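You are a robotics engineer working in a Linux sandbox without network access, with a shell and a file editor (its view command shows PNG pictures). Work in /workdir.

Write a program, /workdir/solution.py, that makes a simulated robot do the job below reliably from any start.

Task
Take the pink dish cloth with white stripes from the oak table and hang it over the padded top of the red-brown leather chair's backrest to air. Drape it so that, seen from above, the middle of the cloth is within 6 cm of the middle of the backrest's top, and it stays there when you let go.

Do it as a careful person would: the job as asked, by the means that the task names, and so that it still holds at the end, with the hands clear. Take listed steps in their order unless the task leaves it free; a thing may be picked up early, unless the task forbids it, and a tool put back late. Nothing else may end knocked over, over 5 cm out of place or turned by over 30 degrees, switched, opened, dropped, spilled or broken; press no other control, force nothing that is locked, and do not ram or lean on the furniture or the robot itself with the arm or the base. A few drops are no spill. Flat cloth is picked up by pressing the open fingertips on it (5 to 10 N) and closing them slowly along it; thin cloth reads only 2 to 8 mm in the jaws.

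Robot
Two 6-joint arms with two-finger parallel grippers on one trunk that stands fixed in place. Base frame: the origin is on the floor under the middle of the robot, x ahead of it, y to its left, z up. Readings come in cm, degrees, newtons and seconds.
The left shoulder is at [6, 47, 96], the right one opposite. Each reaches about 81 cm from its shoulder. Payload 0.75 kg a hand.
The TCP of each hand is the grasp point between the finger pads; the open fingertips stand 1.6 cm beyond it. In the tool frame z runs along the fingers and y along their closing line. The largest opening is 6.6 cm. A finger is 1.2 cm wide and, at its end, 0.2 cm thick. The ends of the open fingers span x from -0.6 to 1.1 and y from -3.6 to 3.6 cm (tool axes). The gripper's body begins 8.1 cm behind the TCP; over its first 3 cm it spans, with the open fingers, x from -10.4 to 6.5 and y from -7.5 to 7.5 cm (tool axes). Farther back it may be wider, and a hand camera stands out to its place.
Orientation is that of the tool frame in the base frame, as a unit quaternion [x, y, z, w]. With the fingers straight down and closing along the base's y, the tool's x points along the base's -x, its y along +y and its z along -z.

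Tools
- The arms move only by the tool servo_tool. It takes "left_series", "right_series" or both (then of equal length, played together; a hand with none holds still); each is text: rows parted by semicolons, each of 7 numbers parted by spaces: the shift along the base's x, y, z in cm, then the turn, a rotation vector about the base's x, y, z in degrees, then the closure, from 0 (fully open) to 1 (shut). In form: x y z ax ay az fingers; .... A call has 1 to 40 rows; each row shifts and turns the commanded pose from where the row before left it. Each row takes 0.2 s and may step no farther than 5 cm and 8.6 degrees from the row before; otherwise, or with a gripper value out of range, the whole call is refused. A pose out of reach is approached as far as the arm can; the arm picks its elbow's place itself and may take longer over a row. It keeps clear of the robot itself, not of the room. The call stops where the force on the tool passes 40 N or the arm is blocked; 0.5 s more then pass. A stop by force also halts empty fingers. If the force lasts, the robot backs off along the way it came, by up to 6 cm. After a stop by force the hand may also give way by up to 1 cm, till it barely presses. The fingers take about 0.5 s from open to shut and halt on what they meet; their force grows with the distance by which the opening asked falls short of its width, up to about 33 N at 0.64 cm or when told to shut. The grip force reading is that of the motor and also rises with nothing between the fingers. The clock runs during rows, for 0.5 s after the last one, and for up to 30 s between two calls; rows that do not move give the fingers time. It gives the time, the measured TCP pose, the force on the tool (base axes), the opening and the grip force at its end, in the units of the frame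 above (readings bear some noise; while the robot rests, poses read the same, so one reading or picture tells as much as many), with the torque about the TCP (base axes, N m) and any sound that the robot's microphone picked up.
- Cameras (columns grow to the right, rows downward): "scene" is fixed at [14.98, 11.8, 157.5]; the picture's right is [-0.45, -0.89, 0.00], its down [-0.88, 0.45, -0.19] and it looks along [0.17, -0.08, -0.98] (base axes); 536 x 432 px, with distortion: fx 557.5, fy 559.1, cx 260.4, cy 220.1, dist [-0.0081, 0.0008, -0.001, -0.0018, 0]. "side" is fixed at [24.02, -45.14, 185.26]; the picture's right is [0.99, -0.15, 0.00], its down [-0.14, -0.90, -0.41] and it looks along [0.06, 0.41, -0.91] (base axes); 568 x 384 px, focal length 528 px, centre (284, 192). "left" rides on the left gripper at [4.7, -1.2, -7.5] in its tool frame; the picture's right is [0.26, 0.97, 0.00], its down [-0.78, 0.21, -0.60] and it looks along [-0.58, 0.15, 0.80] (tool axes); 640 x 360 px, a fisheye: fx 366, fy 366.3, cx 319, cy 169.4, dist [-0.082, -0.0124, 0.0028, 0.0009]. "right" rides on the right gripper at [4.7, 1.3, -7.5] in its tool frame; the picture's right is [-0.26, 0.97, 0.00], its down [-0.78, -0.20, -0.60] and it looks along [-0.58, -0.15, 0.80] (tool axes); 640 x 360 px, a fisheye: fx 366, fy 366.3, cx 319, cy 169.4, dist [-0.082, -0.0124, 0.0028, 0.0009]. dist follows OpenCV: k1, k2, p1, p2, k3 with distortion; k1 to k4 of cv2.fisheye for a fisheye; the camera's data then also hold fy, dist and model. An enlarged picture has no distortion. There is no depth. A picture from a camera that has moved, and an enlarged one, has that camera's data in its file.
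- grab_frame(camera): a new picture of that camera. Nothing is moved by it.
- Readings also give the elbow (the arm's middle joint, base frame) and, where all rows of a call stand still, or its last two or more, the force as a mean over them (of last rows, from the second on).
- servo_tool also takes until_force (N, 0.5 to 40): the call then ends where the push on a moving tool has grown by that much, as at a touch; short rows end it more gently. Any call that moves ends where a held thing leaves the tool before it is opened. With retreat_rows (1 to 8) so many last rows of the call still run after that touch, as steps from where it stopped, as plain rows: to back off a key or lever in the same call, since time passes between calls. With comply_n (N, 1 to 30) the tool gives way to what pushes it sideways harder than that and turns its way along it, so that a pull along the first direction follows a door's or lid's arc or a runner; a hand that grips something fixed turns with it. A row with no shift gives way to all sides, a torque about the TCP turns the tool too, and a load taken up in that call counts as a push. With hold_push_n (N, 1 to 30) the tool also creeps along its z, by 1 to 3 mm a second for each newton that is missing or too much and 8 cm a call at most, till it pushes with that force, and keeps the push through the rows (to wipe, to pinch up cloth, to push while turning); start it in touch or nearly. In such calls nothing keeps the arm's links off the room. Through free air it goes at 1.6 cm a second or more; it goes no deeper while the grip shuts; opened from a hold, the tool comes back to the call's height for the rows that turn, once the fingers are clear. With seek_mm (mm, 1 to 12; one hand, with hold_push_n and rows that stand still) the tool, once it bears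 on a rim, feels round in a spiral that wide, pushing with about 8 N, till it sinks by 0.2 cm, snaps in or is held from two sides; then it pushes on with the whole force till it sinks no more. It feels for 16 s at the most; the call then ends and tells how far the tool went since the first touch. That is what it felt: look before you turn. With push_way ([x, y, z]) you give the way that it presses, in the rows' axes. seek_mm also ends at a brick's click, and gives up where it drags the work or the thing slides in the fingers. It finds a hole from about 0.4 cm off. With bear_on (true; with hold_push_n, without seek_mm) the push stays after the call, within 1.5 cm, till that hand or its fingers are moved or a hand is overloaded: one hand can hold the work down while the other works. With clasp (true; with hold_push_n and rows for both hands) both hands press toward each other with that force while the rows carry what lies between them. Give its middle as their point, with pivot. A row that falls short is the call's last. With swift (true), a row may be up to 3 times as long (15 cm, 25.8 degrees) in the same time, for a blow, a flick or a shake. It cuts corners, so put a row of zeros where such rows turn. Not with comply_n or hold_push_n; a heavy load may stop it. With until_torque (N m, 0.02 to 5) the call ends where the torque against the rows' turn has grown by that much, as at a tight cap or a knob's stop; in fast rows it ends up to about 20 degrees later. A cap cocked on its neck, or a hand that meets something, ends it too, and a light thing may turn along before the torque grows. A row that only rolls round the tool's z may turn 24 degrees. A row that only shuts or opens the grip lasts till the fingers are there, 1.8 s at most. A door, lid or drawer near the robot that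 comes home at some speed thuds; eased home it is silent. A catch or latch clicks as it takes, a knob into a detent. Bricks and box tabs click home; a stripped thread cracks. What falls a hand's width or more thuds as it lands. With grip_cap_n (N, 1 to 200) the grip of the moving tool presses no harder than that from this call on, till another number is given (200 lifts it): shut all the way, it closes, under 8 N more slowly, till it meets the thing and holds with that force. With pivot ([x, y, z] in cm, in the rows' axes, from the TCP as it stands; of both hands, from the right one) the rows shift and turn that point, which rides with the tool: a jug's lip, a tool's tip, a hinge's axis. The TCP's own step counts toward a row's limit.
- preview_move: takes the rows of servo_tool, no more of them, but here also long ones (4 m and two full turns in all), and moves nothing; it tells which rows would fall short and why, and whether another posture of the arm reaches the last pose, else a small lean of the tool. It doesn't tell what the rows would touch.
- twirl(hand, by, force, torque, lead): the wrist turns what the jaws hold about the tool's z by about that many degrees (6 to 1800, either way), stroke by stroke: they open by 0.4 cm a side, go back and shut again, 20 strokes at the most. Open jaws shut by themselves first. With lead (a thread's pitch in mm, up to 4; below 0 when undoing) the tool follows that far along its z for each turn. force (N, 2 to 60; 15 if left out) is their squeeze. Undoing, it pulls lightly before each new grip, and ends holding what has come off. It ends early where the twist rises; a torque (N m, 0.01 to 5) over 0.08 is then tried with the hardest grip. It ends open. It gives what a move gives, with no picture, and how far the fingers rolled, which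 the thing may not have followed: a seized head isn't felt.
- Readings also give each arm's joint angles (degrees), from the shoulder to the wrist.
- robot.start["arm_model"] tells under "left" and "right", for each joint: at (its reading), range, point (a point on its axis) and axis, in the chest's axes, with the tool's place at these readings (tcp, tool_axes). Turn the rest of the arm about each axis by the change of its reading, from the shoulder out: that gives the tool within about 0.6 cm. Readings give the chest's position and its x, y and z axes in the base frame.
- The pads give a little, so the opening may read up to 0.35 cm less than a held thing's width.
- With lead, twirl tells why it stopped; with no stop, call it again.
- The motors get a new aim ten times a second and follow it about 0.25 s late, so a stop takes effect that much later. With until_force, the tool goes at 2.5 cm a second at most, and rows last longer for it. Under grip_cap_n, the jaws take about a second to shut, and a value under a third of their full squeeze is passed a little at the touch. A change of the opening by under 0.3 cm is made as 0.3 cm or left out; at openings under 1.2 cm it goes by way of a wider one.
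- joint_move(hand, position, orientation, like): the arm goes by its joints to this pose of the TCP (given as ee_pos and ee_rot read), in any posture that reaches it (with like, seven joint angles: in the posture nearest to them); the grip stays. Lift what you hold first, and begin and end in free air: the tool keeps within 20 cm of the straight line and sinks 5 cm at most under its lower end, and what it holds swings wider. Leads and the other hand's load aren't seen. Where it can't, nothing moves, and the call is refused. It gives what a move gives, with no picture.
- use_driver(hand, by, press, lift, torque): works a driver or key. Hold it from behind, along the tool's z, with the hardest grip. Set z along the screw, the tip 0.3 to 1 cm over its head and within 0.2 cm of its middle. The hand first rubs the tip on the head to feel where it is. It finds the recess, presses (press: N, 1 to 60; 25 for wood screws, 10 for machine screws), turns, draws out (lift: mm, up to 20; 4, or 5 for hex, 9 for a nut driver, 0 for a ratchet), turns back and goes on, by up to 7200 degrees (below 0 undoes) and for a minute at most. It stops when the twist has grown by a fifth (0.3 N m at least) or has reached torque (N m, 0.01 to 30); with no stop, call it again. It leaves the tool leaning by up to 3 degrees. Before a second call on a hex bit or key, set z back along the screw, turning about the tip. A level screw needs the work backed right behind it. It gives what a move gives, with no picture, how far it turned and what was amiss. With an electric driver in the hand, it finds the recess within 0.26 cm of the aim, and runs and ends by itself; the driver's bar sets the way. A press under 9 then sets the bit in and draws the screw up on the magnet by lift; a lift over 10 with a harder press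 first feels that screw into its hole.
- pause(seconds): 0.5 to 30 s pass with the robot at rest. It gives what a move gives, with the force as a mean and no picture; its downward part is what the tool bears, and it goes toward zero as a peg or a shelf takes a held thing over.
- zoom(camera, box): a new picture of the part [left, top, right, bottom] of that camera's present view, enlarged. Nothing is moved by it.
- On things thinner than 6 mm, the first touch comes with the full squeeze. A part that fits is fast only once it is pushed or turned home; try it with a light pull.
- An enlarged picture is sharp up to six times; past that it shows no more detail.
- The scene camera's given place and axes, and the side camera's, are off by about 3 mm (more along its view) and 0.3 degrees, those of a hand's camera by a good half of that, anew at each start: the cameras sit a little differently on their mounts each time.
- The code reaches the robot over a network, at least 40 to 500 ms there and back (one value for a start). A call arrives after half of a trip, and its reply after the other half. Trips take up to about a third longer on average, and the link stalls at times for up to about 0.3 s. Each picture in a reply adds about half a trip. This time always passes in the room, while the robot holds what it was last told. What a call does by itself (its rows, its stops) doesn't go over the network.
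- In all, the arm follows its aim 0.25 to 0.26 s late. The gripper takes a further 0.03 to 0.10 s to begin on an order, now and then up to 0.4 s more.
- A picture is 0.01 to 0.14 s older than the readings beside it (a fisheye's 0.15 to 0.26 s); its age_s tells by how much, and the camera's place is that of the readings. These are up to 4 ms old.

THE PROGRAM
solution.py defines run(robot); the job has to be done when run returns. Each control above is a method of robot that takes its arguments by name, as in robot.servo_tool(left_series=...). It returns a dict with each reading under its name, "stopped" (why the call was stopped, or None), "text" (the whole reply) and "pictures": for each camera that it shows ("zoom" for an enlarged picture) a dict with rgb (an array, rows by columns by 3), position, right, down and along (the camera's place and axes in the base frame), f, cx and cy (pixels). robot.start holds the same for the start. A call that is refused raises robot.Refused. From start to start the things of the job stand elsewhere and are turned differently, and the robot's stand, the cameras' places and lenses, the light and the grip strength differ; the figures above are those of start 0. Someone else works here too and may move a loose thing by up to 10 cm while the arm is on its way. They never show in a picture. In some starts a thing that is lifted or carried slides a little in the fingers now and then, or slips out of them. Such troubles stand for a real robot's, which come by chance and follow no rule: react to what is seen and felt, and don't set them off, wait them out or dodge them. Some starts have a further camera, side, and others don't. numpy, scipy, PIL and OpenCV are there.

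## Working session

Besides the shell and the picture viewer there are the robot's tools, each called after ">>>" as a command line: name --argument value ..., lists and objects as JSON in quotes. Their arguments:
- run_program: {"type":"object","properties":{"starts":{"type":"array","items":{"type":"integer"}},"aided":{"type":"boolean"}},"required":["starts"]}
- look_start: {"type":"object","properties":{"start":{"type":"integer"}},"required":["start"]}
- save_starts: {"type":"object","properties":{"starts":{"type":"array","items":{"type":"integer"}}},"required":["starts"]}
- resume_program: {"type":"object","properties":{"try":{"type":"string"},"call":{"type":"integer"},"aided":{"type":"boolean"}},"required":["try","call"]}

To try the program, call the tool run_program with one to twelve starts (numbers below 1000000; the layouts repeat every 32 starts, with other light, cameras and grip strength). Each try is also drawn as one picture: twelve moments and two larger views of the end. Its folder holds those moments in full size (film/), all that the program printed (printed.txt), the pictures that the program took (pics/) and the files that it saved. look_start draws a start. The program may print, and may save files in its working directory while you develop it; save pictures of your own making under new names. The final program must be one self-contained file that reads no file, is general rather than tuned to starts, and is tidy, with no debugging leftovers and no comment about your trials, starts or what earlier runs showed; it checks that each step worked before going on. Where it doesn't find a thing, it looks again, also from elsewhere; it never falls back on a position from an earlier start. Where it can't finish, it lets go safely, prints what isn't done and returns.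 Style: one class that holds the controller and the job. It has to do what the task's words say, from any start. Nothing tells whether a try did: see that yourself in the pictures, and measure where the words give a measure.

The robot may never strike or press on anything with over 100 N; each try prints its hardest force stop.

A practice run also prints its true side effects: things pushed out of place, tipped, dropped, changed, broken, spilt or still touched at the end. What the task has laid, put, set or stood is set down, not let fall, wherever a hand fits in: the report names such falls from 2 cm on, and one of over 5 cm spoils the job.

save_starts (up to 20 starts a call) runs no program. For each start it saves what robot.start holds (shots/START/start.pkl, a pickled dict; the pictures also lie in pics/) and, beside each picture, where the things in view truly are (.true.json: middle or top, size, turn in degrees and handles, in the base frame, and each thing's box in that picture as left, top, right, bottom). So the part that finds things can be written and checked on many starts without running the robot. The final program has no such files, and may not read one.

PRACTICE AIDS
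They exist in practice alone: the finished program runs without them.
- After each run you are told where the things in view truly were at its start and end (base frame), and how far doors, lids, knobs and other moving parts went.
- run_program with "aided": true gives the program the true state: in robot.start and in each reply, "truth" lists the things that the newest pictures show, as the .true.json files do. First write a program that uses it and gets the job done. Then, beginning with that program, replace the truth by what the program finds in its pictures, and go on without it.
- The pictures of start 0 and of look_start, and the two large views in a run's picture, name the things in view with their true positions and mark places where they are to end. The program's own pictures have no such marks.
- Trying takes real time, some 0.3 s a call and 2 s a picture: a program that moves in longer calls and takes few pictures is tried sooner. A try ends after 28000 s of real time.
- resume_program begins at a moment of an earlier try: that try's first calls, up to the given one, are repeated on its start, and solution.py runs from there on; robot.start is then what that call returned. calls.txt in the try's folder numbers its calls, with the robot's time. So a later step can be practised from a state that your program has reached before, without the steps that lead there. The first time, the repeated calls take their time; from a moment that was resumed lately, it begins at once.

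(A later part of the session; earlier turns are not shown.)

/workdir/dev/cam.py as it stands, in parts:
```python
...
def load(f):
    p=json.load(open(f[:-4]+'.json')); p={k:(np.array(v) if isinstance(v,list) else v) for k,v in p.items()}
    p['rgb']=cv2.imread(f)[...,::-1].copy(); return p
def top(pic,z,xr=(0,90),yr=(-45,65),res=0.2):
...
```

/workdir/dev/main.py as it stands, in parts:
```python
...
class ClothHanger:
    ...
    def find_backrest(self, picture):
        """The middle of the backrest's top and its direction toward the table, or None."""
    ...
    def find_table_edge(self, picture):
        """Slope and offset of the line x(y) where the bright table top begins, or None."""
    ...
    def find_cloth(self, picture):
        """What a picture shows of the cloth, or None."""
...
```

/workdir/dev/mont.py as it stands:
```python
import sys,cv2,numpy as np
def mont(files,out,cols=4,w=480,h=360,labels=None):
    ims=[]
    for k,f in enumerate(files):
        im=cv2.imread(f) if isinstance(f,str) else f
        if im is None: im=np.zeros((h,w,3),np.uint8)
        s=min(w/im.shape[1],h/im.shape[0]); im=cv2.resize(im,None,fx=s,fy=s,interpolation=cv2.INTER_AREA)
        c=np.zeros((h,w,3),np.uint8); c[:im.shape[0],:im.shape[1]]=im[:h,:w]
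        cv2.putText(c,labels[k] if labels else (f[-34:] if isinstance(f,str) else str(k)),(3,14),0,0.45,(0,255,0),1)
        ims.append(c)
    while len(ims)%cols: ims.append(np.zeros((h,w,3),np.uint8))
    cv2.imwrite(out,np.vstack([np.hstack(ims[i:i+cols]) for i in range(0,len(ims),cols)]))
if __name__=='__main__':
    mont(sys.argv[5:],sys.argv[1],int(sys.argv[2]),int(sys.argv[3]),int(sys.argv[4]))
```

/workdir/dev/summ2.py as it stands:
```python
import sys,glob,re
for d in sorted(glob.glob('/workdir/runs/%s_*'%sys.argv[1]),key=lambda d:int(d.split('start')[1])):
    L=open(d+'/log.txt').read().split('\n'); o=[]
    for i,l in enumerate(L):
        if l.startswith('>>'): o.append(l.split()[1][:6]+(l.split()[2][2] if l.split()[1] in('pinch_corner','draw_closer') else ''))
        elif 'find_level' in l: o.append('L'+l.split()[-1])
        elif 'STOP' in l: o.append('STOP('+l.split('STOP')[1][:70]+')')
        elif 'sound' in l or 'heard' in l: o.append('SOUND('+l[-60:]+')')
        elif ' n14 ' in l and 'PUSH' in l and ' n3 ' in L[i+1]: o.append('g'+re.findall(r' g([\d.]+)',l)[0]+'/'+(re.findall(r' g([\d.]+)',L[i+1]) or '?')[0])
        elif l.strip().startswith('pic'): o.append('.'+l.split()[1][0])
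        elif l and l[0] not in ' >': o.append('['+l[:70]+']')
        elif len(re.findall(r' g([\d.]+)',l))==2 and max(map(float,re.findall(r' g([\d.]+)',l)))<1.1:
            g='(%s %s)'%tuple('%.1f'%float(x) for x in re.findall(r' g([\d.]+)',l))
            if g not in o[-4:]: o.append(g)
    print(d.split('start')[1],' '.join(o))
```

>>> run_program --starts '[10,11,0,12,14,15,17,18]'

```text
start 10: the program ran to its end; ended at 118 s after 54 calls; force stops 0; side effects: none; picture: runs/018_start10/film.png
truly, at the start (base frame, cm): dish cloth middle [61.9, 21.9, 76.1], its own corners [[77.8, 37.4, 76.1], [47.5, 37.7, 76.1], [46.7, 7.3, 76.1], [76.9, 7.1, 76.1]], 100% lying open; leather chair middle [46.7, -5.0, 38.2], turned 90.0 degrees; paper sheet middle [49.3, -14.1, 76.0], its own corners [[41.0, -29.3, 76.0], [59.0, -28.5, 76.0], [57.7, 1.1, 76.0], [39.7, 0.4, 76.0]], 100% lying open; glue pack middle [61.4, -29.0, 81.7], turned -65.0 degrees; plastic tub middle [62.9, -34.0, 79.8], turned -90.0 degrees; masking tape roll middle [63.7, -35.8, 79.4], turned -90.0 degrees
truly, at the end (base frame, cm): dish cloth middle [32.3, -5.8, 73.2], its own corners [[26.2, 8.9, 66.9], [37.3, 10.2, 66.8], [38.1, -19.5, 64.4], [26.6, -21.3, 69.1]], 42% lying open; leather chair middle [46.8, -5.0, 38.2], turned 90.0 degrees; glue pack middle [61.4, -29.0, 81.7], turned -65.0 degrees; masking tape roll middle [63.7, -35.8, 79.4], turned -90.0 degrees; plastic tub middle [62.9, -34.0, 79.8], turned -90.0 degrees; paper sheet middle [49.4, -14.0, 76.1], its own corners [[40.9, -29.1, 76.0], [58.9, -28.5, 76.0], [57.9, 1.1, 76.6], [39.9, 0.6, 76.0]], 100% lying open
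truly, parts that move: rear wheels turns from 0 (shut) to 360 (open) degrees: -0 at the start, -0 to -0 on the way, -0 at the end; yellow toy truck tipper bed turns from 0 (shut) to 55 (open) degrees: -0 at the start, -0 to -0 on the way, -0 at the end
The cloth hangs over the middle of the backrest.

start 11: the program ran to its end; ended at 101 s after 43 calls; force stops 0; side effects: none; picture: runs/018_start11/film.png
truly, at the start (base frame, cm): dish cloth middle [56.9, 21.9, 76.1], its own corners [[72.8, 37.4, 76.1], [42.5, 37.7, 76.1], [41.7, 7.3, 76.1], [71.9, 7.1, 76.1]], 100% lying open; leather chair middle [41.7, -5.0, 38.2], turned 90.0 degrees; glue pack middle [56.4, -29.0, 81.7], turned -65.0 degrees; plastic tub middle [57.9, -34.0, 79.8], turned -90.0 degrees; masking tape roll middle [58.7, -35.8, 79.4], turned -90.0 degrees; paper sheet middle [44.3, -14.1, 76.0], its own corners [[36.0, -29.3, 76.0], [54.0, -28.5, 76.0], [52.7, 1.1, 76.0], [34.7, 0.4, 76.0]], 100% lying open; small speaker middle [72.0, -40.8, 81.5], turned -90.0 degrees; yellow toy truck tipper bed middle [72.6, 0.9, 80.6], turned to -0.0 degrees (shut 0.0, open 55.0); silver tinsel bag middle [79.4, -31.4, 81.7]; rear wheels middle [72.3, 3.0, 77.7], turned to -0.0 degrees (shut 0.0, open 360.0); toy truck middle [72.9, -1.0, 80.4], turned -82.0 degrees; cleaner bottle middle [81.1, -20.1, 84.0], turned -80.0 degrees; front wheels middle [73.5, -5.5, 77.7], turned to -0.0 degrees (shut 0.0, open 360.0)
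truly, at the end (base frame, cm): dish cloth middle [26.8, -4.2, 73.3], its own corners [[21.4, 12.2, 67.2], [32.5, 10.5, 66.6], [33.2, -19.5, 67.7], [21.2, -18.1, 66.3]], 41% lying open; leather chair middle [41.8, -5.0, 38.2], turned 90.0 degrees; glue pack middle [56.4, -29.0, 81.7], turned -65.0 degrees; masking tape roll middle [58.7, -35.8, 79.4], turned -90.0 degrees; plastic tub middle [57.9, -34.0, 79.8], turned -90.0 degrees; paper sheet middle [44.5, -14.0, 76.0], its own corners [[36.0, -29.2, 76.0], [54.0, -28.5, 76.0], [52.9, 1.1, 76.5], [34.9, 0.5, 76.0]], 100% lying open
truly, parts that move: yellow toy truck tipper bed turns from 0 (shut) to 55 (open) degrees: -0 at the start, -0 to -0 on the way, -0 at the end; rear wheels turns from 0 (shut) to 360 (open) degrees: -0 at the start, -0 to -0 on the way, -0 at the end; front wheels turns from 0 (shut) to 360 (open) degrees: -0 at the start, -0 to -0 on the way, -0 at the end
The cloth hangs over the middle of the backrest.

start 0: the program ran to its end; ended at 179 s after 72 calls; force stops 0; side effects: none; picture: runs/018_start0/film.png
truly, at the start (base frame, cm): dish cloth middle [56.9, 26.9, 76.1], its own corners [[72.8, 42.4, 76.1], [42.5, 42.7, 76.1], [41.7, 12.3, 76.1], [71.9, 12.1, 76.1]], 100% lying open; leather chair middle [41.7, 0.0, 38.2], turned 90.0 degrees; paper sheet middle [44.3, -9.1, 76.0], its own corners [[36.0, -24.3, 76.0], [54.0, -23.5, 76.0], [52.7, 6.1, 76.0], [34.7, 5.4, 76.0]], 100% lying open; glue pack middle [56.4, -24.0, 81.7], turned -65.0 degrees; plastic tub middle [57.9, -29.0, 79.8], turned -90.0 degrees; masking tape roll middle [58.7, -30.8, 79.4], turned -90.0 degrees
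truly, at the end (base frame, cm): dish cloth middle [28.2, 0.5, 75.0], its own corners [[21.2, 17.0, 69.9], [32.2, 14.3, 76.5], [32.6, -14.8, 75.7], [21.5, -13.4, 68.9]], 51% lying open; leather chair middle [41.8, 0.0, 38.2], turned 90.0 degrees; glue pack middle [56.4, -24.0, 81.7], turned -65.0 degrees; masking tape roll middle [58.7, -30.8, 79.4], turned -90.0 degrees; plastic tub middle [57.9, -29.0, 79.8], turned -90.0 degrees; paper sheet middle [44.5, -9.0, 76.1], its own corners [[36.0, -24.1, 76.0], [54.0, -23.5, 76.0], [53.0, 6.1, 76.4], [35.1, 5.5, 75.7]], 100% lying open
truly, parts that move: rear wheels turns from 0 (shut) to 360 (open) degrees: -0 at the start, -0 to -0 on the way, -0 at the end; yellow toy truck tipper bed turns from 0 (shut) to 55 (open) degrees: -0 at the start, -0 to -0 on the way, -0 at the end; front wheels turns from 0 (shut) to 360 (open) degrees: -0 at the start, -0 to -0 on the way, -0 at the end
The cloth hangs over the middle of the backrest.

start 12: the program ran to its end; ended at 116 s after 44 calls; force stops 0; side effects: none; picture: runs/018_start12/film.png
truly, at the start (base frame, cm): dish cloth middle [56.9, 21.9, 76.1], its own corners [[72.8, 37.4, 76.1], [42.5, 37.7, 76.1], [41.7, 7.3, 76.1], [71.9, 7.1, 76.1]], 100% lying open; leather chair middle [41.7, -5.0, 38.2], turned 90.0 degrees; yellow toy truck tipper bed middle [61.4, 0.9, 80.6], turned to -0.0 degrees (shut 0.0, open 55.0); rear wheels middle [61.1, 3.0, 77.7], turned to -0.0 degrees (shut 0.0, open 360.0); paper sheet middle [44.3, -14.1, 76.0], its own corners [[36.0, -29.3, 76.0], [54.0, -28.5, 76.0], [52.7, 1.1, 76.0], [34.7, 0.4, 76.0]], 100% lying open; toy truck middle [61.7, -1.0, 80.4], turned -82.0 degrees; glue pack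 middle [56.4, -29.0, 81.7], turned -65.0 degrees; front wheels middle [62.3, -5.5, 77.7], turned to -0.0 degrees (shut 0.0, open 360.0); plastic tub middle [57.9, -34.0, 79.8], turned -90.0 degrees; masking tape roll middle [58.7, -35.8, 79.4], turned -90.0 degrees
truly, at the end (base frame, cm): dish cloth middle [27.4, -4.8, 73.2], its own corners [[21.3, 11.5, 69.0], [32.6, 9.7, 65.2], [33.3, -20.0, 65.8], [21.3, -18.8, 68.1]], 42% lying open; leather chair middle [41.7, -5.0, 38.2], turned 90.0 degrees; glue pack middle [56.4, -29.0, 81.7], turned -65.0 degrees; masking tape roll middle [58.7, -35.8, 79.4], turned -90.0 degrees; plastic tub middle [57.9, -34.0, 79.8], turned -90.0 degrees; paper sheet middle [44.5, -14.0, 76.0], its own corners [[36.0, -29.1, 76.0], [54.0, -28.5, 76.0], [53.0, 1.1, 76.5], [35.0, 0.6, 76.0]], 100% lying open
truly, parts that move: yellow toy truck tipper bed turns from 0 (shut) to 55 (open) degrees: -0 at the start, -0 to -0 on the way, -0 at the end; rear wheels turns from 0 (shut) to 360 (open) degrees: -0 at the start, -0 to -0 on the way, -0 at the end; front wheels turns from 0 (shut) to 360 (open) degrees: -0 at the start, -0 to -0 on the way, -0 at the end
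The cloth hangs over the middle of the backrest.

start 14: the program ran to its end; ended at 117 s after 53 calls; force stops 0; side effects: none; picture: runs/018_start14/film.png
truly, at the start (base frame, cm): dish cloth middle [56.9, 21.9, 76.1], its own corners [[72.8, 37.4, 76.1], [42.5, 37.7, 76.1], [41.7, 7.3, 76.1], [71.9, 7.1, 76.1]], 100% lying open; leather chair middle [41.7, -5.0, 38.2], turned 90.0 degrees; glue pack middle [56.4, -29.0, 81.7], turned -65.0 degrees; paper sheet middle [44.3, -14.1, 76.0], its own corners [[36.0, -29.3, 76.0], [54.0, -28.5, 76.0], [52.7, 1.1, 76.0], [34.7, 0.4, 76.0]], 100% lying open; plastic tub middle [57.9, -34.0, 79.8], turned -90.0 degrees; masking tape roll middle [58.7, -35.8, 79.4], turned -90.0 degrees; yellow toy truck tipper bed middle [62.1, 0.9, 80.6], turned to -0.0 degrees (shut 0.0, open 55.0); rear wheels middle [61.8, 3.0, 77.7], turned to -0.0 degrees (shut 0.0, open 360.0); toy truck middle [62.4, -1.0, 80.4], turned -82.0 degrees; front wheels middle [63.0, -5.5, 77.7], turned to -0.0 degrees (shut 0.0, open 360.0); small speaker middle [72.0, -40.8, 81.5], turned -90.0 degrees
truly, at the end (base frame, cm): dish cloth middle [27.8, -3.5, 73.0], its own corners [[21.3, 12.7, 69.9], [32.1, 11.3, 63.9], [32.6, -18.7, 64.5], [21.1, -17.7, 69.5]], 42% lying open; leather chair middle [41.8, -5.0, 38.2], turned 90.0 degrees; glue pack middle [56.4, -29.0, 81.7], turned -65.0 degrees; masking tape roll middle [58.7, -35.8, 79.4], turned -90.0 degrees; plastic tub middle [57.9, -34.0, 79.8], turned -90.0 degrees; paper sheet middle [44.8, -14.0, 76.0], its own corners [[36.1, -29.0, 76.0], [54.1, -28.6, 76.0], [53.4, 1.0, 76.4], [35.5, 0.7, 76.0]], 100% lying open
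truly, parts that move: yellow toy truck tipper bed turns from 0 (shut) to 55 (open) degrees: -0 at the start, -0 to -0 on the way, -0 at the end; rear wheels turns from 0 (shut) to 360 (open) degrees: -0 at the start, -0 to -0 on the way, -0 at the end; front wheels turns from 0 (shut) to 360 (open) degrees: -0 at the start, -0 to -0 on the way, -0 at the end
The cloth hangs over the middle of the backrest.

start 15: the program ran to its end; ended at 131 s after 54 calls; force stops 0; side effects: none; picture: runs/018_start15/film.png
truly, at the start (base frame, cm): dish cloth middle [56.9, 26.9, 76.1], its own corners [[72.8, 42.4, 76.1], [42.5, 42.7, 76.1], [41.7, 12.3, 76.1], [71.9, 12.0, 76.1]], 100% lying open; leather chair middle [41.7, 0.0, 38.2], turned 90.0 degrees; paper sheet middle [44.3, -9.1, 76.0], its own corners [[36.0, -24.3, 76.0], [54.0, -23.5, 76.0], [52.7, 6.1, 76.0], [34.7, 5.3, 76.0]], 100% lying open; glue pack middle [56.4, -24.0, 81.7], turned -65.0 degrees; plastic tub middle [57.9, -29.0, 79.8], turned -90.0 degrees; masking tape roll middle [58.7, -30.8, 79.4], turned -90.0 degrees; toy truck middle [63.1, 4.0, 80.4], turned -82.0 degrees; front wheels middle [63.7, -0.5, 77.7], turned to -0.0 degrees (shut 0.0, open 360.0); yellow toy truck tipper bed middle [62.8, 5.9, 80.6], turned to -0.0 degrees (shut 0.0, open 55.0); rear wheels middle [62.5, 7.9, 77.7], turned to -0.0 degrees (shut 0.0, open 360.0); small speaker middle [72.0, -35.8, 81.5], turned -90.0 degrees
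truly, at the end (base frame, cm): dish cloth middle [27.5, -0.1, 73.2], its own corners [[20.2, 15.4, 68.4], [33.5, 15.0, 65.5], [33.2, -14.5, 64.9], [20.9, -14.7, 69.1]], 43% lying open; leather chair middle [41.8, 0.0, 38.2], turned 90.0 degrees; glue pack middle [56.4, -24.0, 81.7], turned -65.0 degrees; masking tape roll middle [58.7, -30.8, 79.4], turned -90.0 degrees; plastic tub middle [57.9, -29.0, 79.8], turned -90.0 degrees; paper sheet middle [44.6, -9.0, 76.0], its own corners [[36.0, -24.1, 76.0], [54.0, -23.6, 76.0], [53.1, 6.1, 76.5], [35.1, 5.6, 76.0]], 100% lying open
truly, parts that move: front wheels turns from 0 (shut) to 360 (open) degrees: -0 at the start, -0 to -0 on the way, -0 at the end; yellow toy truck tipper bed turns from 0 (shut) to 55 (open) degrees: -0 at the start, -0 to -0 on the way, -0 at the end; rear wheels turns from 0 (shut) to 360 (open) degrees: -0 at the start, -0 to -0 on the way, -0 at the end
The cloth hangs over the middle of the backrest.

start 17: the program ran to its end; ended at 143 s after 65 calls; force stops 0; side effects: none; picture: runs/018_start17/film.png
truly, at the start (base frame, cm): dish cloth middle [56.9, 26.9, 76.1], its own corners [[72.8, 42.4, 76.1], [42.5, 42.7, 76.1], [41.7, 12.3, 76.1], [71.9, 12.0, 76.1]], 100% lying open; leather chair middle [41.7, 0.0, 38.2], turned 90.0 degrees; paper sheet middle [44.3, -9.1, 76.0], its own corners [[36.0, -24.3, 76.0], [54.0, -23.5, 76.0], [52.7, 6.1, 76.0], [34.7, 5.3, 76.0]], 100% lying open; glue pack middle [56.4, -24.0, 81.7], turned -65.0 degrees; plastic tub middle [57.9, -29.0, 79.8], turned -90.0 degrees; masking tape roll middle [58.7, -30.8, 79.4], turned -90.0 degrees; yellow toy truck tipper bed middle [69.7, 5.9, 80.6], turned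 to -0.0 degrees (shut 0.0, open 55.0); rear wheels middle [69.4, 7.9, 77.7], turned to -0.0 degrees (shut 0.0, open 360.0); toy truck middle [70.0, 4.0, 80.4], turned -82.0 degrees; front wheels middle [70.6, -0.5, 77.7], turned to -0.0 degrees (shut 0.0, open 360.0); small speaker middle [72.0, -35.8, 81.5], turned -90.0 degrees
truly, at the end (base frame, cm): dish cloth middle [27.7, 1.2, 73.1], its own corners [[21.3, 18.0, 70.1], [32.7, 15.5, 64.0], [32.5, -14.5, 65.6], [21.3, -12.2, 68.3]], 43% lying open; leather chair middle [41.7, 0.0, 38.2], turned 90.0 degrees; glue pack middle [56.4, -24.0, 81.7], turned -65.0 degrees; masking tape roll middle [58.7, -30.8, 79.4], turned -90.0 degrees; plastic tub middle [57.9, -29.0, 79.8], turned -90.0 degrees; paper sheet middle [44.5, -9.0, 76.0], its own corners [[36.0, -24.1, 76.0], [54.0, -23.5, 76.0], [53.0, 6.1, 76.5], [35.0, 5.6, 76.0]], 100% lying open
truly, parts that move: yellow toy truck tipper bed turns from 0 (shut) to 55 (open) degrees: -0 at the start, -0 to -0 on the way, -0 at the end; rear wheels turns from 0 (shut) to 360 (open) degrees: -0 at the start, -0 to 0.3 on the way, 0.3 at the end; front wheels turns from 0 (shut) to 360 (open) degrees: -0 at the start, -0 to 0.3 on the way, 0.3 at the end
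The cloth hangs over the middle of the backrest.

start 18: the program ran to its end; ended at 109 s after 48 calls; force stops 0; side effects: none; picture: runs/018_start18/film.png
truly, at the start (base frame, cm): dish cloth middle [61.9, 21.9, 76.1], its own corners [[77.8, 37.4, 76.1], [47.5, 37.7, 76.1], [46.7, 7.3, 76.1], [76.9, 7.0, 76.1]], 100% lying open; leather chair middle [46.7, -5.0, 38.2], turned 90.0 degrees; paper sheet middle [49.3, -14.1, 76.0], its own corners [[41.0, -29.3, 76.0], [59.0, -28.5, 76.0], [57.7, 1.1, 76.0], [39.7, 0.3, 76.0]], 100% lying open; glue pack middle [61.4, -29.0, 81.7], turned -65.0 degrees; plastic tub middle [62.9, -34.0, 79.8], turned -90.0 degrees; masking tape roll middle [63.7, -35.8, 79.4], turned -90.0 degrees
truly, at the end (base frame, cm): dish cloth middle [32.8, -5.9, 73.3], its own corners [[26.6, 10.0, 69.1], [38.3, 7.9, 64.4], [40.3, -18.9, 64.8], [26.5, -20.3, 70.1]], 42% lying open; leather chair middle [46.7, -5.0, 38.2], turned 90.0 degrees; glue pack middle [61.4, -29.0, 81.7], turned -65.0 degrees; masking tape roll middle [63.7, -35.8, 79.4], turned -90.0 degrees; plastic tub middle [62.9, -34.0, 79.8], turned -90.0 degrees; paper sheet middle [49.5, -14.0, 76.0], its own corners [[41.0, -29.1, 76.0], [59.0, -28.5, 76.0], [57.9, 1.1, 76.5], [40.0, 0.5, 76.0]], 100% lying open
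The cloth hangs over the middle of the backrest.
```

```bash
cd /workdir && python3 dev/summ2.py 018; python3 dev/mont.py dev/m.png 4 420 330 $(for d in runs/018_*; do ls $d/film/*.png | tail -1; done); ls -d runs/018_*
```

```text
0 survey .s .l hangs_ .l draw_cl .l pinch_r L-0.61 .r g0.00/0.00 g0.00/0.00 g0.22/0.22 .l pinch_l L-0.18 .l .l g0.43/0.43 drape (0.4 0.2) .s survey .s hangs_ .s [The cloth hangs over the middle of the backrest.]
10 survey .s hangs_ .l draw_cl .l pinch_r L1.65 .r .r g0.74/0.74 .l pinch_l L-0.42 .l g0.23/0.23 drape (0.2 0.7) .s survey .s hangs_ .s [The cloth hangs over the middle of the backrest.]
11 survey .s hangs_ .l pinch_r L0.56 .r g0.22/0.22 .l pinch_l L-0.91 .l g0.20/0.20 drape (0.2 0.2) .s survey .s hangs_ .s [The cloth hangs over the middle of the backrest.]
12 survey .s hangs_ .l pinch_r L1.45 .r g0.26/0.26 .l pinch_l L0.57 .l g0.21/0.21 drape (0.2 0.2) .s survey .s hangs_ .s [The cloth hangs over the middle of the backrest.]
14 survey .s hangs_ .l pinch_r L2.02 .r .r g0.21/0.21 .l pinch_l L0.57 .l .l g0.34/0.34 drape (0.2 0.2) .s survey .s hangs_ .s [The cloth hangs over the middle of the backrest.]
15 survey .s .l hangs_ .l draw_cl .l pinch_r L-0.55 .r g0.22/0.22 .l pinch_l L-0.4 .l g0.45/0.42 drape (0.4 0.2) .s survey .s hangs_ .s [The cloth hangs over the middle of the backrest.]
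17 survey .s hangs_ .l draw_cl .l pinch_r L0.66 .r .r g0.62/0.62 .l pinch_l L0.35 .l .l g0.62/0.62 drape (0.2 0.6) .s survey .s hangs_ .s [The cloth hangs over the middle of the backrest.]
18 survey .s hangs_ .l pinch_r L-3.17 .r .r g0.20/0.20 .l pinch_l L0.18 .l g0.45/0.45 drape (0.2 0.2) .s survey .s hangs_ .s [The cloth hangs over the middle of the backrest.]
runs/018_start0
runs/018_start10
runs/018_start11
runs/018_start12
runs/018_start14
runs/018_start15
runs/018_start17
runs/018_start18
```

View /workdir/dev/m.png

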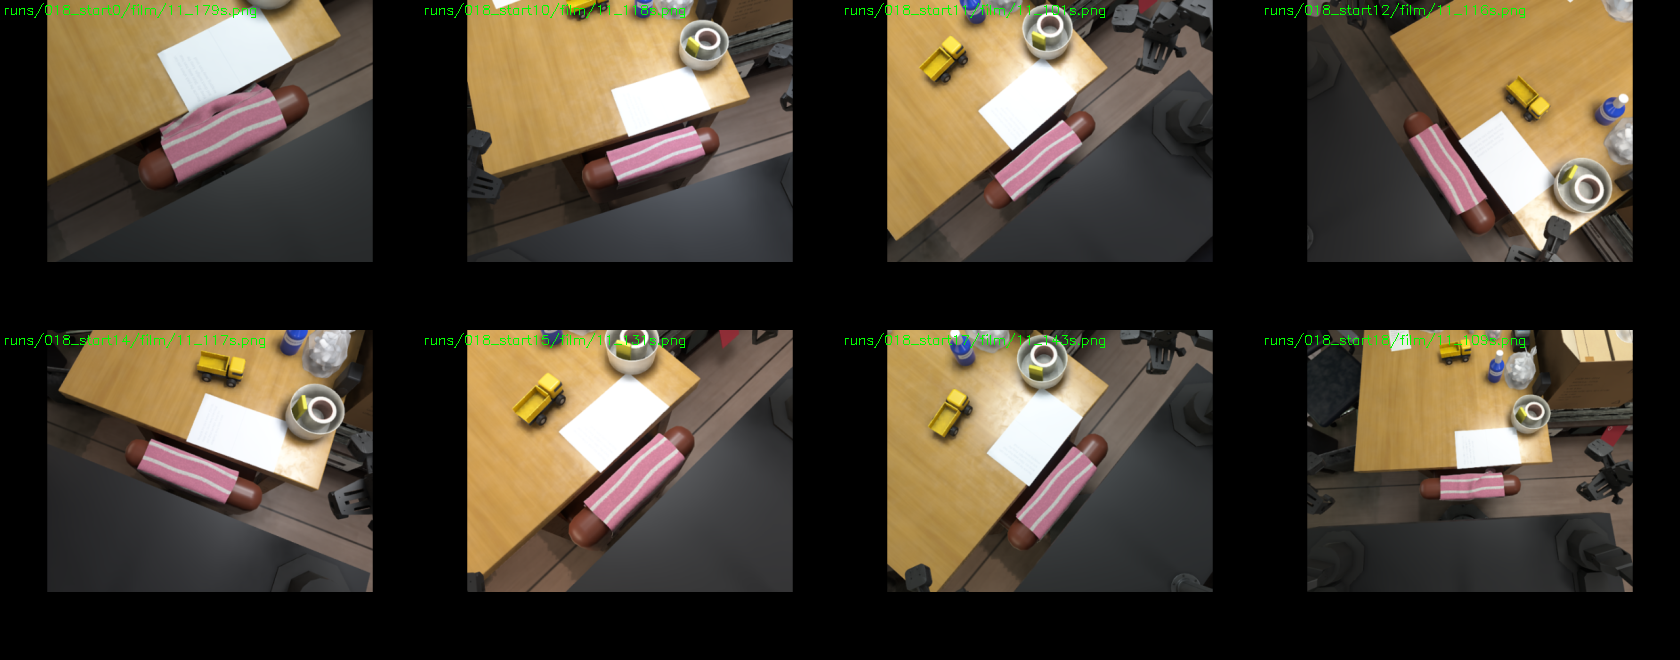

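```bash
cd /workdir && cut -c1-230 runs/018_start0/log.txt | tail -42; ls runs/018_start0/film runs/018_start0/pics/*.png
```

```text
     t99 n6 l aim[45.6 39.3 75. ] tip[45.5 39.2 76.5] [-97.0, -1.0, -7.0] r-7.4 z76.52 F[-16.   3.  15.] g6.54 PUSH 
   find_level = -0.18
     t102 n6 l aim[45.6 39.3 74.6] tip[45.6 39.2 76.1] [-98.0, -1.0, 1.0] r0.6 z76.13 F[ 8. -2. 17.] g6.60 PUSH 
     t104 n6 l aim[45.6 39.3 74.7] tip[45.6 39.2 76.2] [-98.0, -1.0, 1.0] r1.3 z76.18 F[12. -4. 13.] g6.60 PUSH 
     pic left
   plan_grip = [[46.49, 38.94, 76.0], [-98.0, 0.0, 0.0]]
     t106 n5 l aim[45.6 39.3 81.2] tip[44.4 39.4 80.7] [-98.0, -1.0, -1.0] r-1.2 z80.67 F[ -2.  -1. -10.] g6.60  
     t108 n5 l aim[46.5 39.  76.8] tip[46.2 39.  78.1] [-98.0, -1.0, -1.0] r-1.5 z78.08 F[-0.  0.  5.] g6.60  
     t110 n4 l aim[46.5 39.  75.3] tip[46.3 39.1 76.8] [-98.0, -1.0, -1.0] r-1.4 z76.82 F[ 3. -0.  5.] g6.60 PUSH 
     t112 n4 l aim[46.5 39.  74.7] tip[46.6 39.  76.2] [-98.0, -1.0, -1.0] r-0.6 z76.16 F[ 0.  0. 13.] g6.57 PUSH 
     t114 n4 l aim[46.5 39.  74.6] tip[46.6 39.  76.1] [-98.0, -1.0, -1.0] r-0.6 z76.15 F[ 2. -1. 11.] g6.57 PUSH 
     t116 n6 l aim[46.5 39.  74.6] tip[46.7 39.  76.1] [-98.0, -1.0, 1.0] r0.9 z76.13 F[12. -2. 14.] g6.60 PUSH 
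     pic left
   plan_grip = [[46.36, 38.82, 76.0], [-98.0, 0.0, 0.0]]
     t125 n14 l aim[46.5 39.  74.6] tip[46.6 39.  76.1] [-98.0, -1.0, -4.0] r-3.6 z76.13 F[-8.  1. 11.] g0.43 PUSH 
     t127 n3 l aim[46.5 39.  74.6] tip[46.6 39.  76.1] [-98.0, -1.0, -4.0] r-3.6 z76.13 F[-6.  1. 12.] g0.43  
>> drape []
     t133 n25 l aim[ 46.5  38.4 106.5] tip[ 46.4  38.4 106.4] [-95.0, -7.0, -3.0] r-2.8 z106.36 F[ -9.   1. -11.] g0.40 r aim[ 44.5  14.4 106.5] tip[ 44.2  14.6 102.4] [70.0, -59.0, 3.0] r1.6 z102.44 F[ 5.  7. -4.] g0.22  
     pic scene
   find_backrest = [[26.25, -0.38], [1.0, 0.0]]
     t138 n15 l aim[ 42.2  11.6 106.5] tip[ 42.1  11.8 106.8] [-88.0, -8.0, -2.0] r-1.8 z106.79 F[-23.  20. -16.] g0.40 r aim[ 42.3 -12.4 106.5] tip[ 42.2 -12.1 104.4] [89.0, -6.0, 3.0] r2.9 z104.36 F[10. 11.  2.] g0.22  
     t139 n3 l aim[ 42.2  11.6 104.5] tip[ 42.4  11.5 104.2] [-89.0, -7.0, -2.0] r-2.2 z104.17 F[ 15. -13.  11.] g0.40  
     t148 n40 l aim[19.6 11.6 91.1] tip[19.6 11.5 91.9] [-90.0, -8.0, -1.0] r-1.1 z91.94 F[ 1. -4.  7.] g0.40 r aim[ 19.6 -12.4  91.1] tip[ 19.3 -12.7  91.3] [90.0, -7.0, 1.0] r1.0 z91.25 F[1. 1. 6.] g0.22  
     t150 n3 l aim[19.6 11.6 88.5] tip[19.6 11.6 89.4] [-90.0, -8.0, -1.0] r-1.1 z89.42 F[ 0. -3.  7.] g0.40 r aim[ 19.6 -12.4  88.5] tip[ 19.3 -12.6  88.6] [90.0, -7.0, 1.0] r1.0 z88.63 F[-0.  3.  6.] g0.22  
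     t156 n24 l aim[33.1 11.6 78. ] tip[33.3 11.7 78.9] [-90.0, -8.0, -1.0] r-1.2 z78.87 F[ 3. -4.  6.] g0.40 r aim[ 33.2 -12.4  78. ] tip[ 32.9 -12.8  78. ] [90.0, -7.0, 1.0] r1.2 z78.01 F[1. 2. 5.] g0.22  
     t157 n2 l aim[33.1 11.6 77.5] tip[33.2 11.7 77.5] [-90.0, -8.0, -1.0] r-1.2 z77.49 F[ 3. -4.  6.] g0.40 r aim[ 33.2 -12.4  77.5] tip[ 32.9 -12.8  77.2] [89.0, -7.0, 2.0] r1.7 z77.20 F[ -8. -10.   5.] g0.22  
     t158 n1 r aim[ 33.2 -12.4  77.5] tip[ 33.2 -12.3  77.4] [90.0, -7.0, 1.0] r1.4 z77.40 F[ -9. -11.   2.] g0.22  
     t161 n8 l aim[33.1 11.6 73.3] tip[33.6 11.7 73.5] [-90.0, -8.0, -0.0] r-0.5 z73.49 F[2. 2. 8.] g0.37 r aim[ 33.2 -12.4  73.3] tip[ 33.2 -12.1  73.5] [90.0, -7.0, 1.0] r1.5 z73.52 F[-4. -7.  5.] g0.22  
     t162 n3 l aim[33.1 11.6 73.3] tip[33.8 11.7 73.4] [-90.0, -8.0, -1.0] r-0.7 z73.40 F[ 6. -1.  6.] g1.24 r aim[ 33.2 -12.4  73.3] tip[ 33.5 -12.1  73.5] [90.0, -7.0, 1.0] r1.2 z73.47 F[ 1. -3.  4.] g1.27  
     t168 n23 l aim[35.6 11.6 83.5] tip[34.9 12.2 81.3] [-90.0, -6.0, -3.0] r-3.0 z81.28 F[-4.  2. -9.] g1.36 r aim[ 35.7 -12.4  83.5] tip[ 35.2 -12.4  81.8] [90.0, -6.0, 3.0] r2.8 z81.79 F[-1. -1. -9.] g1.33  
     t170 n2 l aim[35.6 11.6 83.5] tip[35.  12.1 81.6] [-90.0, -6.0, -3.0] r-2.8 z81.57 F[-3.  3. -8.] g6.60 r aim[ 35.7 -12.4  83.5] tip[ 35.3 -12.4  82. ] [90.0, -6.0, 3.0] r2.7 z82.03 F[ 4.  5. -5.] g6.60  
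>> survey []
     t174 n15 l aim[ 28.  42. 100.] tip[28.2 41.5 99.6] [-30.0, -0.0, -1.0] r-1.2 z99.58 F[12. -4.  4.] g6.60 r aim[ 28. -42. 100.] tip[ 28.5 -41.1  99.9] [30.0, 0.0, 1.0] r1.0 z99.90 F[11.  3.  2.] g6.60  
     pic scene
   find_backrest = [[25.68, -0.36], [1.0, 0.05]]
   find_cloth = {'middle': [28.25, 0.38], 'area': 414.75, 'flat': False, 'inward': [1.0, 0.0]}
   survey = {'middle': [28.25, 0.38], 'area': 414.75, 'flat': False, 'inward': [1.0, 0.0]}
>> hangs_well [{'middle': [28.25, 0.38], 'area': 414.75, 'flat': False, 'inward': [1.0, 0.0]}]
     pic scene
   find_cloth = {'middle': [28.25, 0.38], 'area': 414.75, 'flat': False, 'inward': [1.0, 0.0]}
   hangs_well = True
The cloth hangs over the middle of the backrest.
runs/018_start0/pics/000_left.png
runs/018_start0/pics/000_right.png
runs/018_start0/pics/000_scene.png
runs/018_start0/pics/000_side.png
runs/018_start0/pics/002_scene.png
runs/018_start0/pics/004_left.png
runs/018_start0/pics/008_left.png
runs/018_start0/pics/017_left.png
runs/018_start0/pics/031_right.png
runs/018_start0/pics/050_left.png
runs/018_start0/pics/062_left.png
runs/018_start0/pics/070_left.png
runs/018_start0/pics/077_scene.png
runs/018_start0/pics/093_scene.png
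runs/018_start0/pics/095_scene.png

runs/018_start0/film:
00_0s.png
01_18s.png
02_30s.png
03_51s.png
04_62s.png
05_80s.png
06_91s.png
07_110s.png
08_125s.png
09_148s.png
10_168s.png
11_179s.png
```

View /workdir/runs/018_start0/film.png

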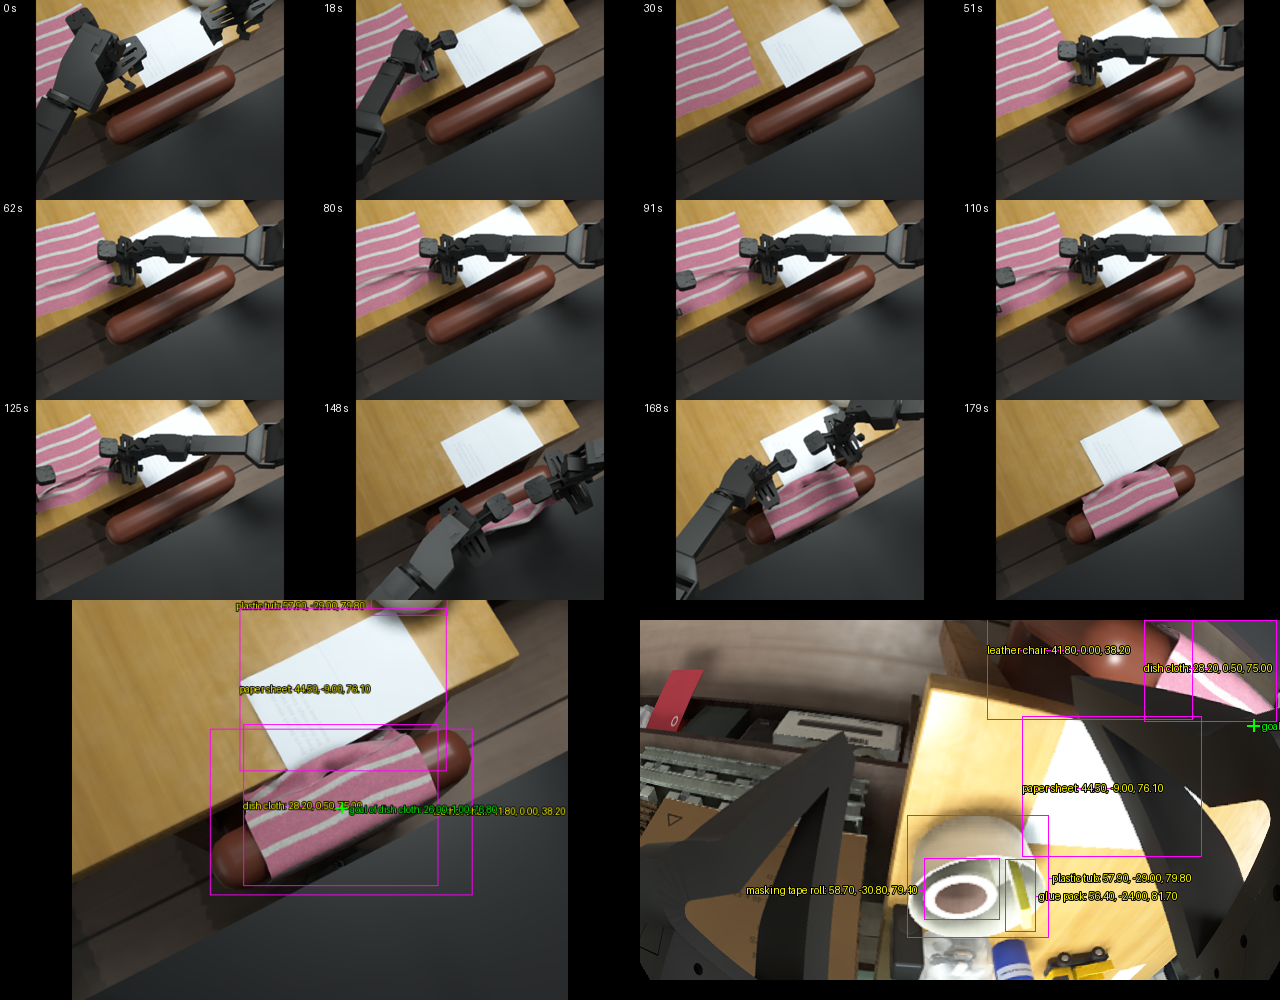

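```bash
cd /workdir && python3 - <<'E'
import cv2,numpy as np
ims=[cv2.imread('runs/018_start0/'+f) for f in ['film/08_125s.png','pics/077_scene.png','film/09_148s.png','film/10_168s.png','pics/093_scene.png']]
print([i.shape for i in ims])
o=[cv2.resize(ims[0][50:350,0:380],(760,600),interpolation=cv2.INTER_CUBIC),cv2.resize(ims[2][100:400,130:510],(760,600),interpolation=cv2.INTER_CUBIC),cv2.resize(ims[3][80:320,130:434],(760,600),interpolation=cv2.INTER_CUBIC),cv2.resize(ims[4][80:320,130:434],(760,600),interpolation=cv2.INTER_CUBIC)]
cv2.imwrite('dev/m.png',np.vstack([np.hstack(o[:2]),np.hstack(o[2:])]))
E
```

```text
[(400, 640, 3), (432, 536, 3), (400, 640, 3), (400, 640, 3), (432, 536, 3)]
```

View /workdir/dev/m.png

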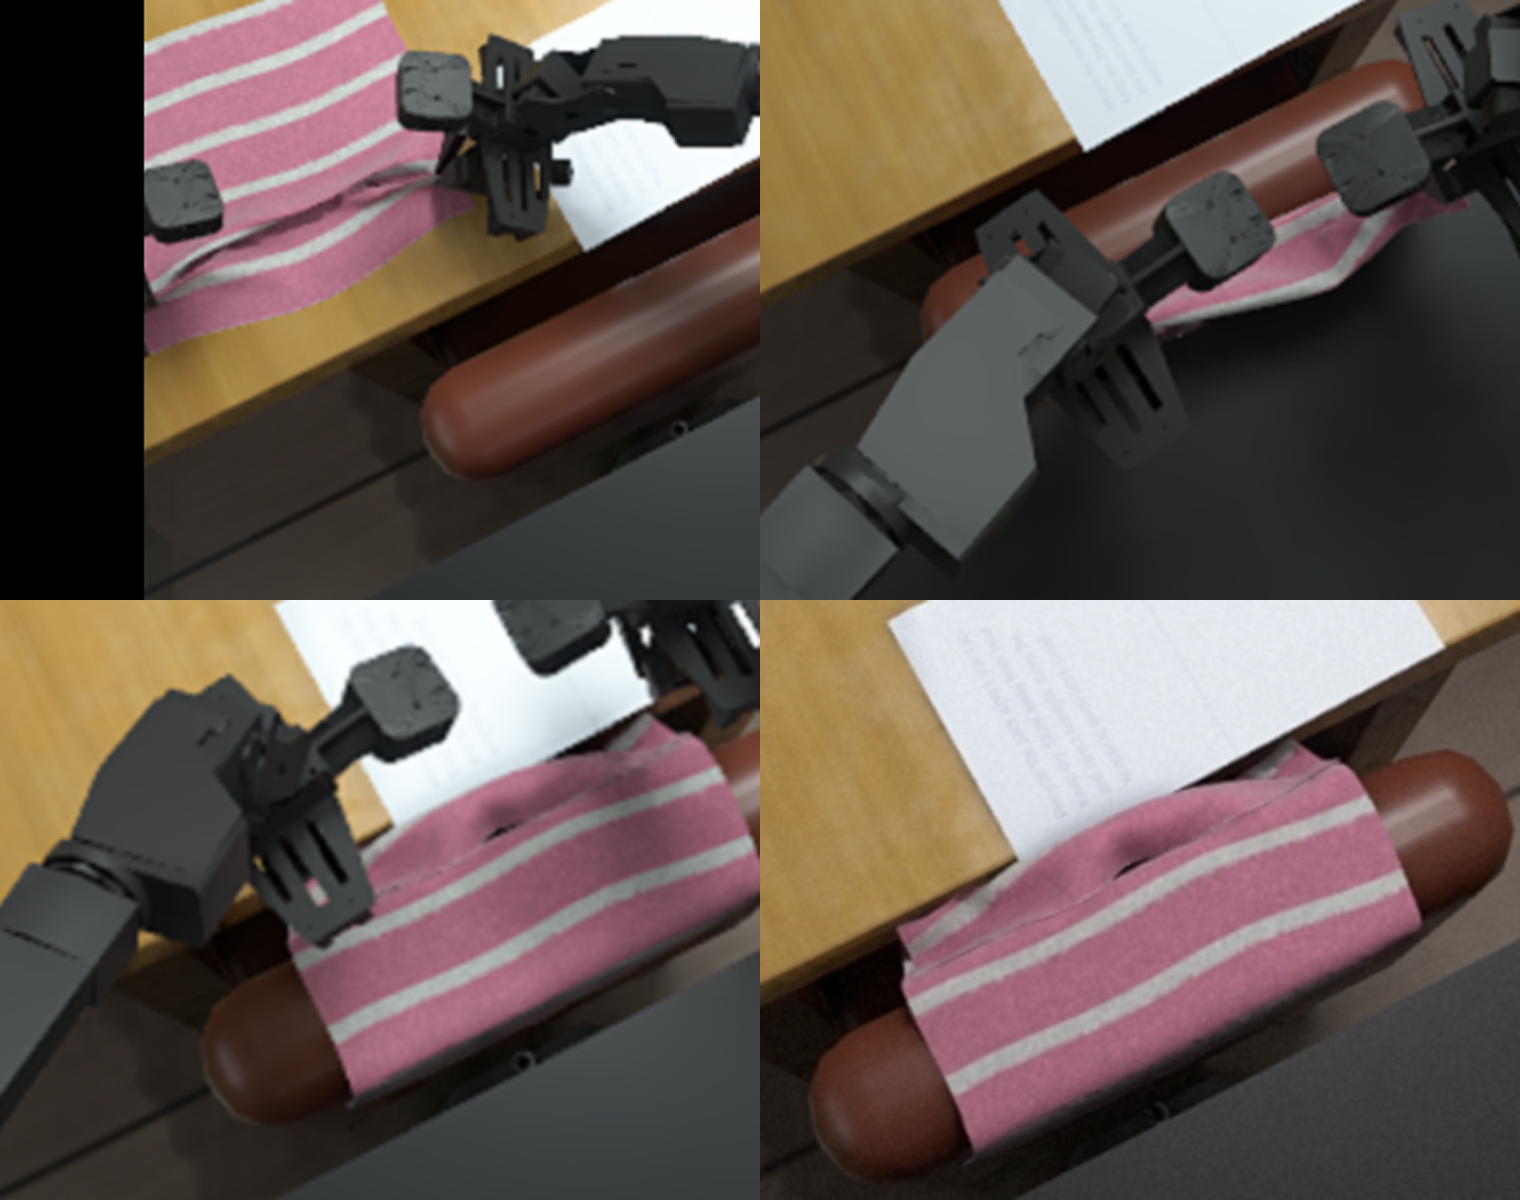

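```bash
cd /workdir && cat dev/t4.py && cat dev/cam.py | head -30; tail -4 runs/018_start0/calls.txt | cut -c1-150
```

```text
import sys,glob,types
from main import *
from cam import load; from mont import mont
np.set_printoptions(precision=1,suppress=True)
ims=[]
for d in sorted(sum((glob.glob('../runs/%s_*'%a) for a in sys.argv[1:]),[])):
    c=ClothHanger.__new__(ClothHanger); c.backrest=None; c.holding=lambda:[]
    fs=sorted(glob.glob(d+'/pics/*scene.png'))
    p=load(fs[1]); c.backrest=c.find_backrest(p); b=c.backrest; e=c.find_table_edge(p); k=c.find_cloth(p)
    q=load(fs[-1]); b2=c.find_backrest(q); k2=c.find_cloth(q)
    ac=(k2['points']-b[0])@b[1]
    print(d[8:],b[0],'%.1f'%c.heading(b[1]),'edge %.2f %.1f'%(e[0],e[1]-b[0][0]),k['flat'],k['middle'],'|',b2 and (b2[0]-b[0]),b2 and '%.1f'%c.heading(b2[1]),k2['points'].mean(0)-b[0],'%.1f %.1f'%(ac.min(),ac.max()))
import numpy as np, cv2, json, pickle
def project(pic,P):
    P=np.asarray(P,float); d=P-pic['position']
    x,y,z=d@pic['right'],d@pic['down'],d@pic['along']
    k=pic.get('dist'); m=pic.get('model')
    if m=='fisheye':
        r=np.hypot(x,y)+1e-9; t=np.arctan2(r,z); td=t*(1+k[0]*t**2+k[1]*t**4+k[2]*t**6+k[3]*t**8)
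        u,v=x/r*td,y/r*td
    else:
        z=np.maximum(z,1e-3); u,v=x/z,y/z
        if k is not None:
            r2=np.minimum(u*u+v*v,3); s=1+k[0]*r2+k[1]*r2**2+k[4]*r2**3
            u,v=u*s+2*k[2]*u*v+k[3]*(r2+2*u*u),v*s+k[2]*(r2+2*v*v)+2*k[3]*u*v
    return np.stack([pic['f']*u+pic['cx'],pic.get('fy',pic['f'])*v+pic['cy']],-1)
def load(f):
    p=json.load(open(f[:-4]+'.json')); p={k:(np.array(v) if isinstance(v,list) else v) for k,v in p.items()}
    p['rgb']=cv2.imread(f)[...,::-1].copy(); return p
def top(pic,z,xr=(0,90),yr=(-45,65),res=0.2):
    X,Y=np.meshgrid(np.arange(xr[1],xr[0],-res),np.arange(yr[1],yr[0],-res),indexing='ij')
    uv=project(pic,np.stack([X,Y,X*0+z],-1)).astype(np.float32)
    im=cv2.remap(pic['rgb'],uv[...,0],uv[...,1],cv2.INTER_LINEAR)[...,::-1].copy()
    for x in range(xr[0],xr[1],5):
        r=int((xr[1]-x)/res); im[r-1:r,::4]=(0,255,255); cv2.putText(im,str(x),(0,r),0,.35,(0,255,255))
    for y in range(yr[0],yr[1],5):
        c=int((yr[1]-y)/res); im[::4,c-1:c]=(0,255,255); cv2.putText(im,str(y),(c-8,im.shape[0]-3),0,.3,(0,255,255))
    return im
69 173.7 s servo_tool
70 174.2 s grab_frame
71 178.4 s pause
72 178.9 s grab_frame
```

```bash
cd /workdir/dev && cat > t5.py <<'E'
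import sys,glob,types
from main import *
from cam import load, top
np.set_printoptions(precision=1,suppress=True,linewidth=200)
ims=[]
for d in sorted(sum((glob.glob('../runs/%s_*'%a) for a in sys.argv[1:]),[])):
    c=ClothHanger.__new__(ClothHanger); c.backrest=None; c.holding=lambda:[]
    fs=sorted(glob.glob(d+'/pics/*scene.png'))
    p=load(fs[1]); c.backrest=c.find_backrest(p); b=c.backrest; e=c.find_table_edge(p)
    q=load(fs[-1]); b2=c.find_backrest(q); k2=c.find_cloth(q)
    P=k2['points']; ac=(P-b[0])@b[1]; ac2=(P-b2[0])@b2[1]
    print(d[8:],'camx %.0f'%q['position'][0],'first %.1f %.1f  second %.1f %.1f  toedge %.1f'%(ac.min(),ac.max(),ac2.min(),ac2.max(),(P[:,0]-np.polyval(e,P[:,1])).max()))
    x0=int(b[0][0]);y0=int(b[0][1]); im=top(q,76,(x0-10,x0+15),(y0-25,y0+25),.125); cv2.putText(im,d[8:],(30,15),0,.5,(0,255,0)); ims.append(im)
while len(ims)%4: ims.append(ims[0]*0)
cv2.imwrite('m.png',np.vstack([np.hstack(ims[i:i+4]) for i in range(0,len(ims),4)]))
E
python3 t5.py 014 018
```

```text
014_start1 camx 21 first -5.5 7.2  second -6.0 6.7  toedge -2.0
014_start10 camx 1 first 15.3 45.8  second 15.3 45.8  toedge 36.1
014_start11 camx 24 first 15.1 44.3  second 15.1 44.3  toedge 34.8
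014_start13 camx 3 first -5.3 5.9  second -4.9 6.1  toedge -3.4
014_start2 camx 15 first -5.3 6.0  second -5.5 5.8  toedge -3.5
014_start4 camx 26 first -5.5 6.5  second -6.0 6.0  toedge -3.0
014_start5 camx 24 first -5.7 6.0  second -6.0 5.8  toedge -3.3
014_start6 camx 4 first -5.2 5.8  second -5.0 6.0  toedge -3.7
014_start7 camx 25 first -5.5 6.7  second -6.0 6.2  toedge -2.7
014_start9 camx 30 first -5.2 7.0  second -4.8 7.5  toedge -2.7
018_start0 camx 15 first -5.3 9.3  second -5.3 10.1  toedge -0.3
018_start10 camx 1 first -6.0 5.9  second -6.3 5.5  toedge -3.4
018_start11 camx 24 first -5.4 5.9  second -5.7 5.5  toedge -3.6
018_start12 camx 19 first -5.5 6.1  second -5.8 5.7  toedge -3.4
018_start14 camx 13 first -5.4 5.7  second -5.1 6.3  toedge -3.9
018_start15 camx 13 first -5.8 5.8  second -6.1 5.6  toedge -3.5
018_start17 camx 23 first -5.5 6.0  second -6.0 5.9  toedge -3.5
018_start18 camx 25 first -6.0 7.2  second -6.3 6.8  toedge -2.2
```

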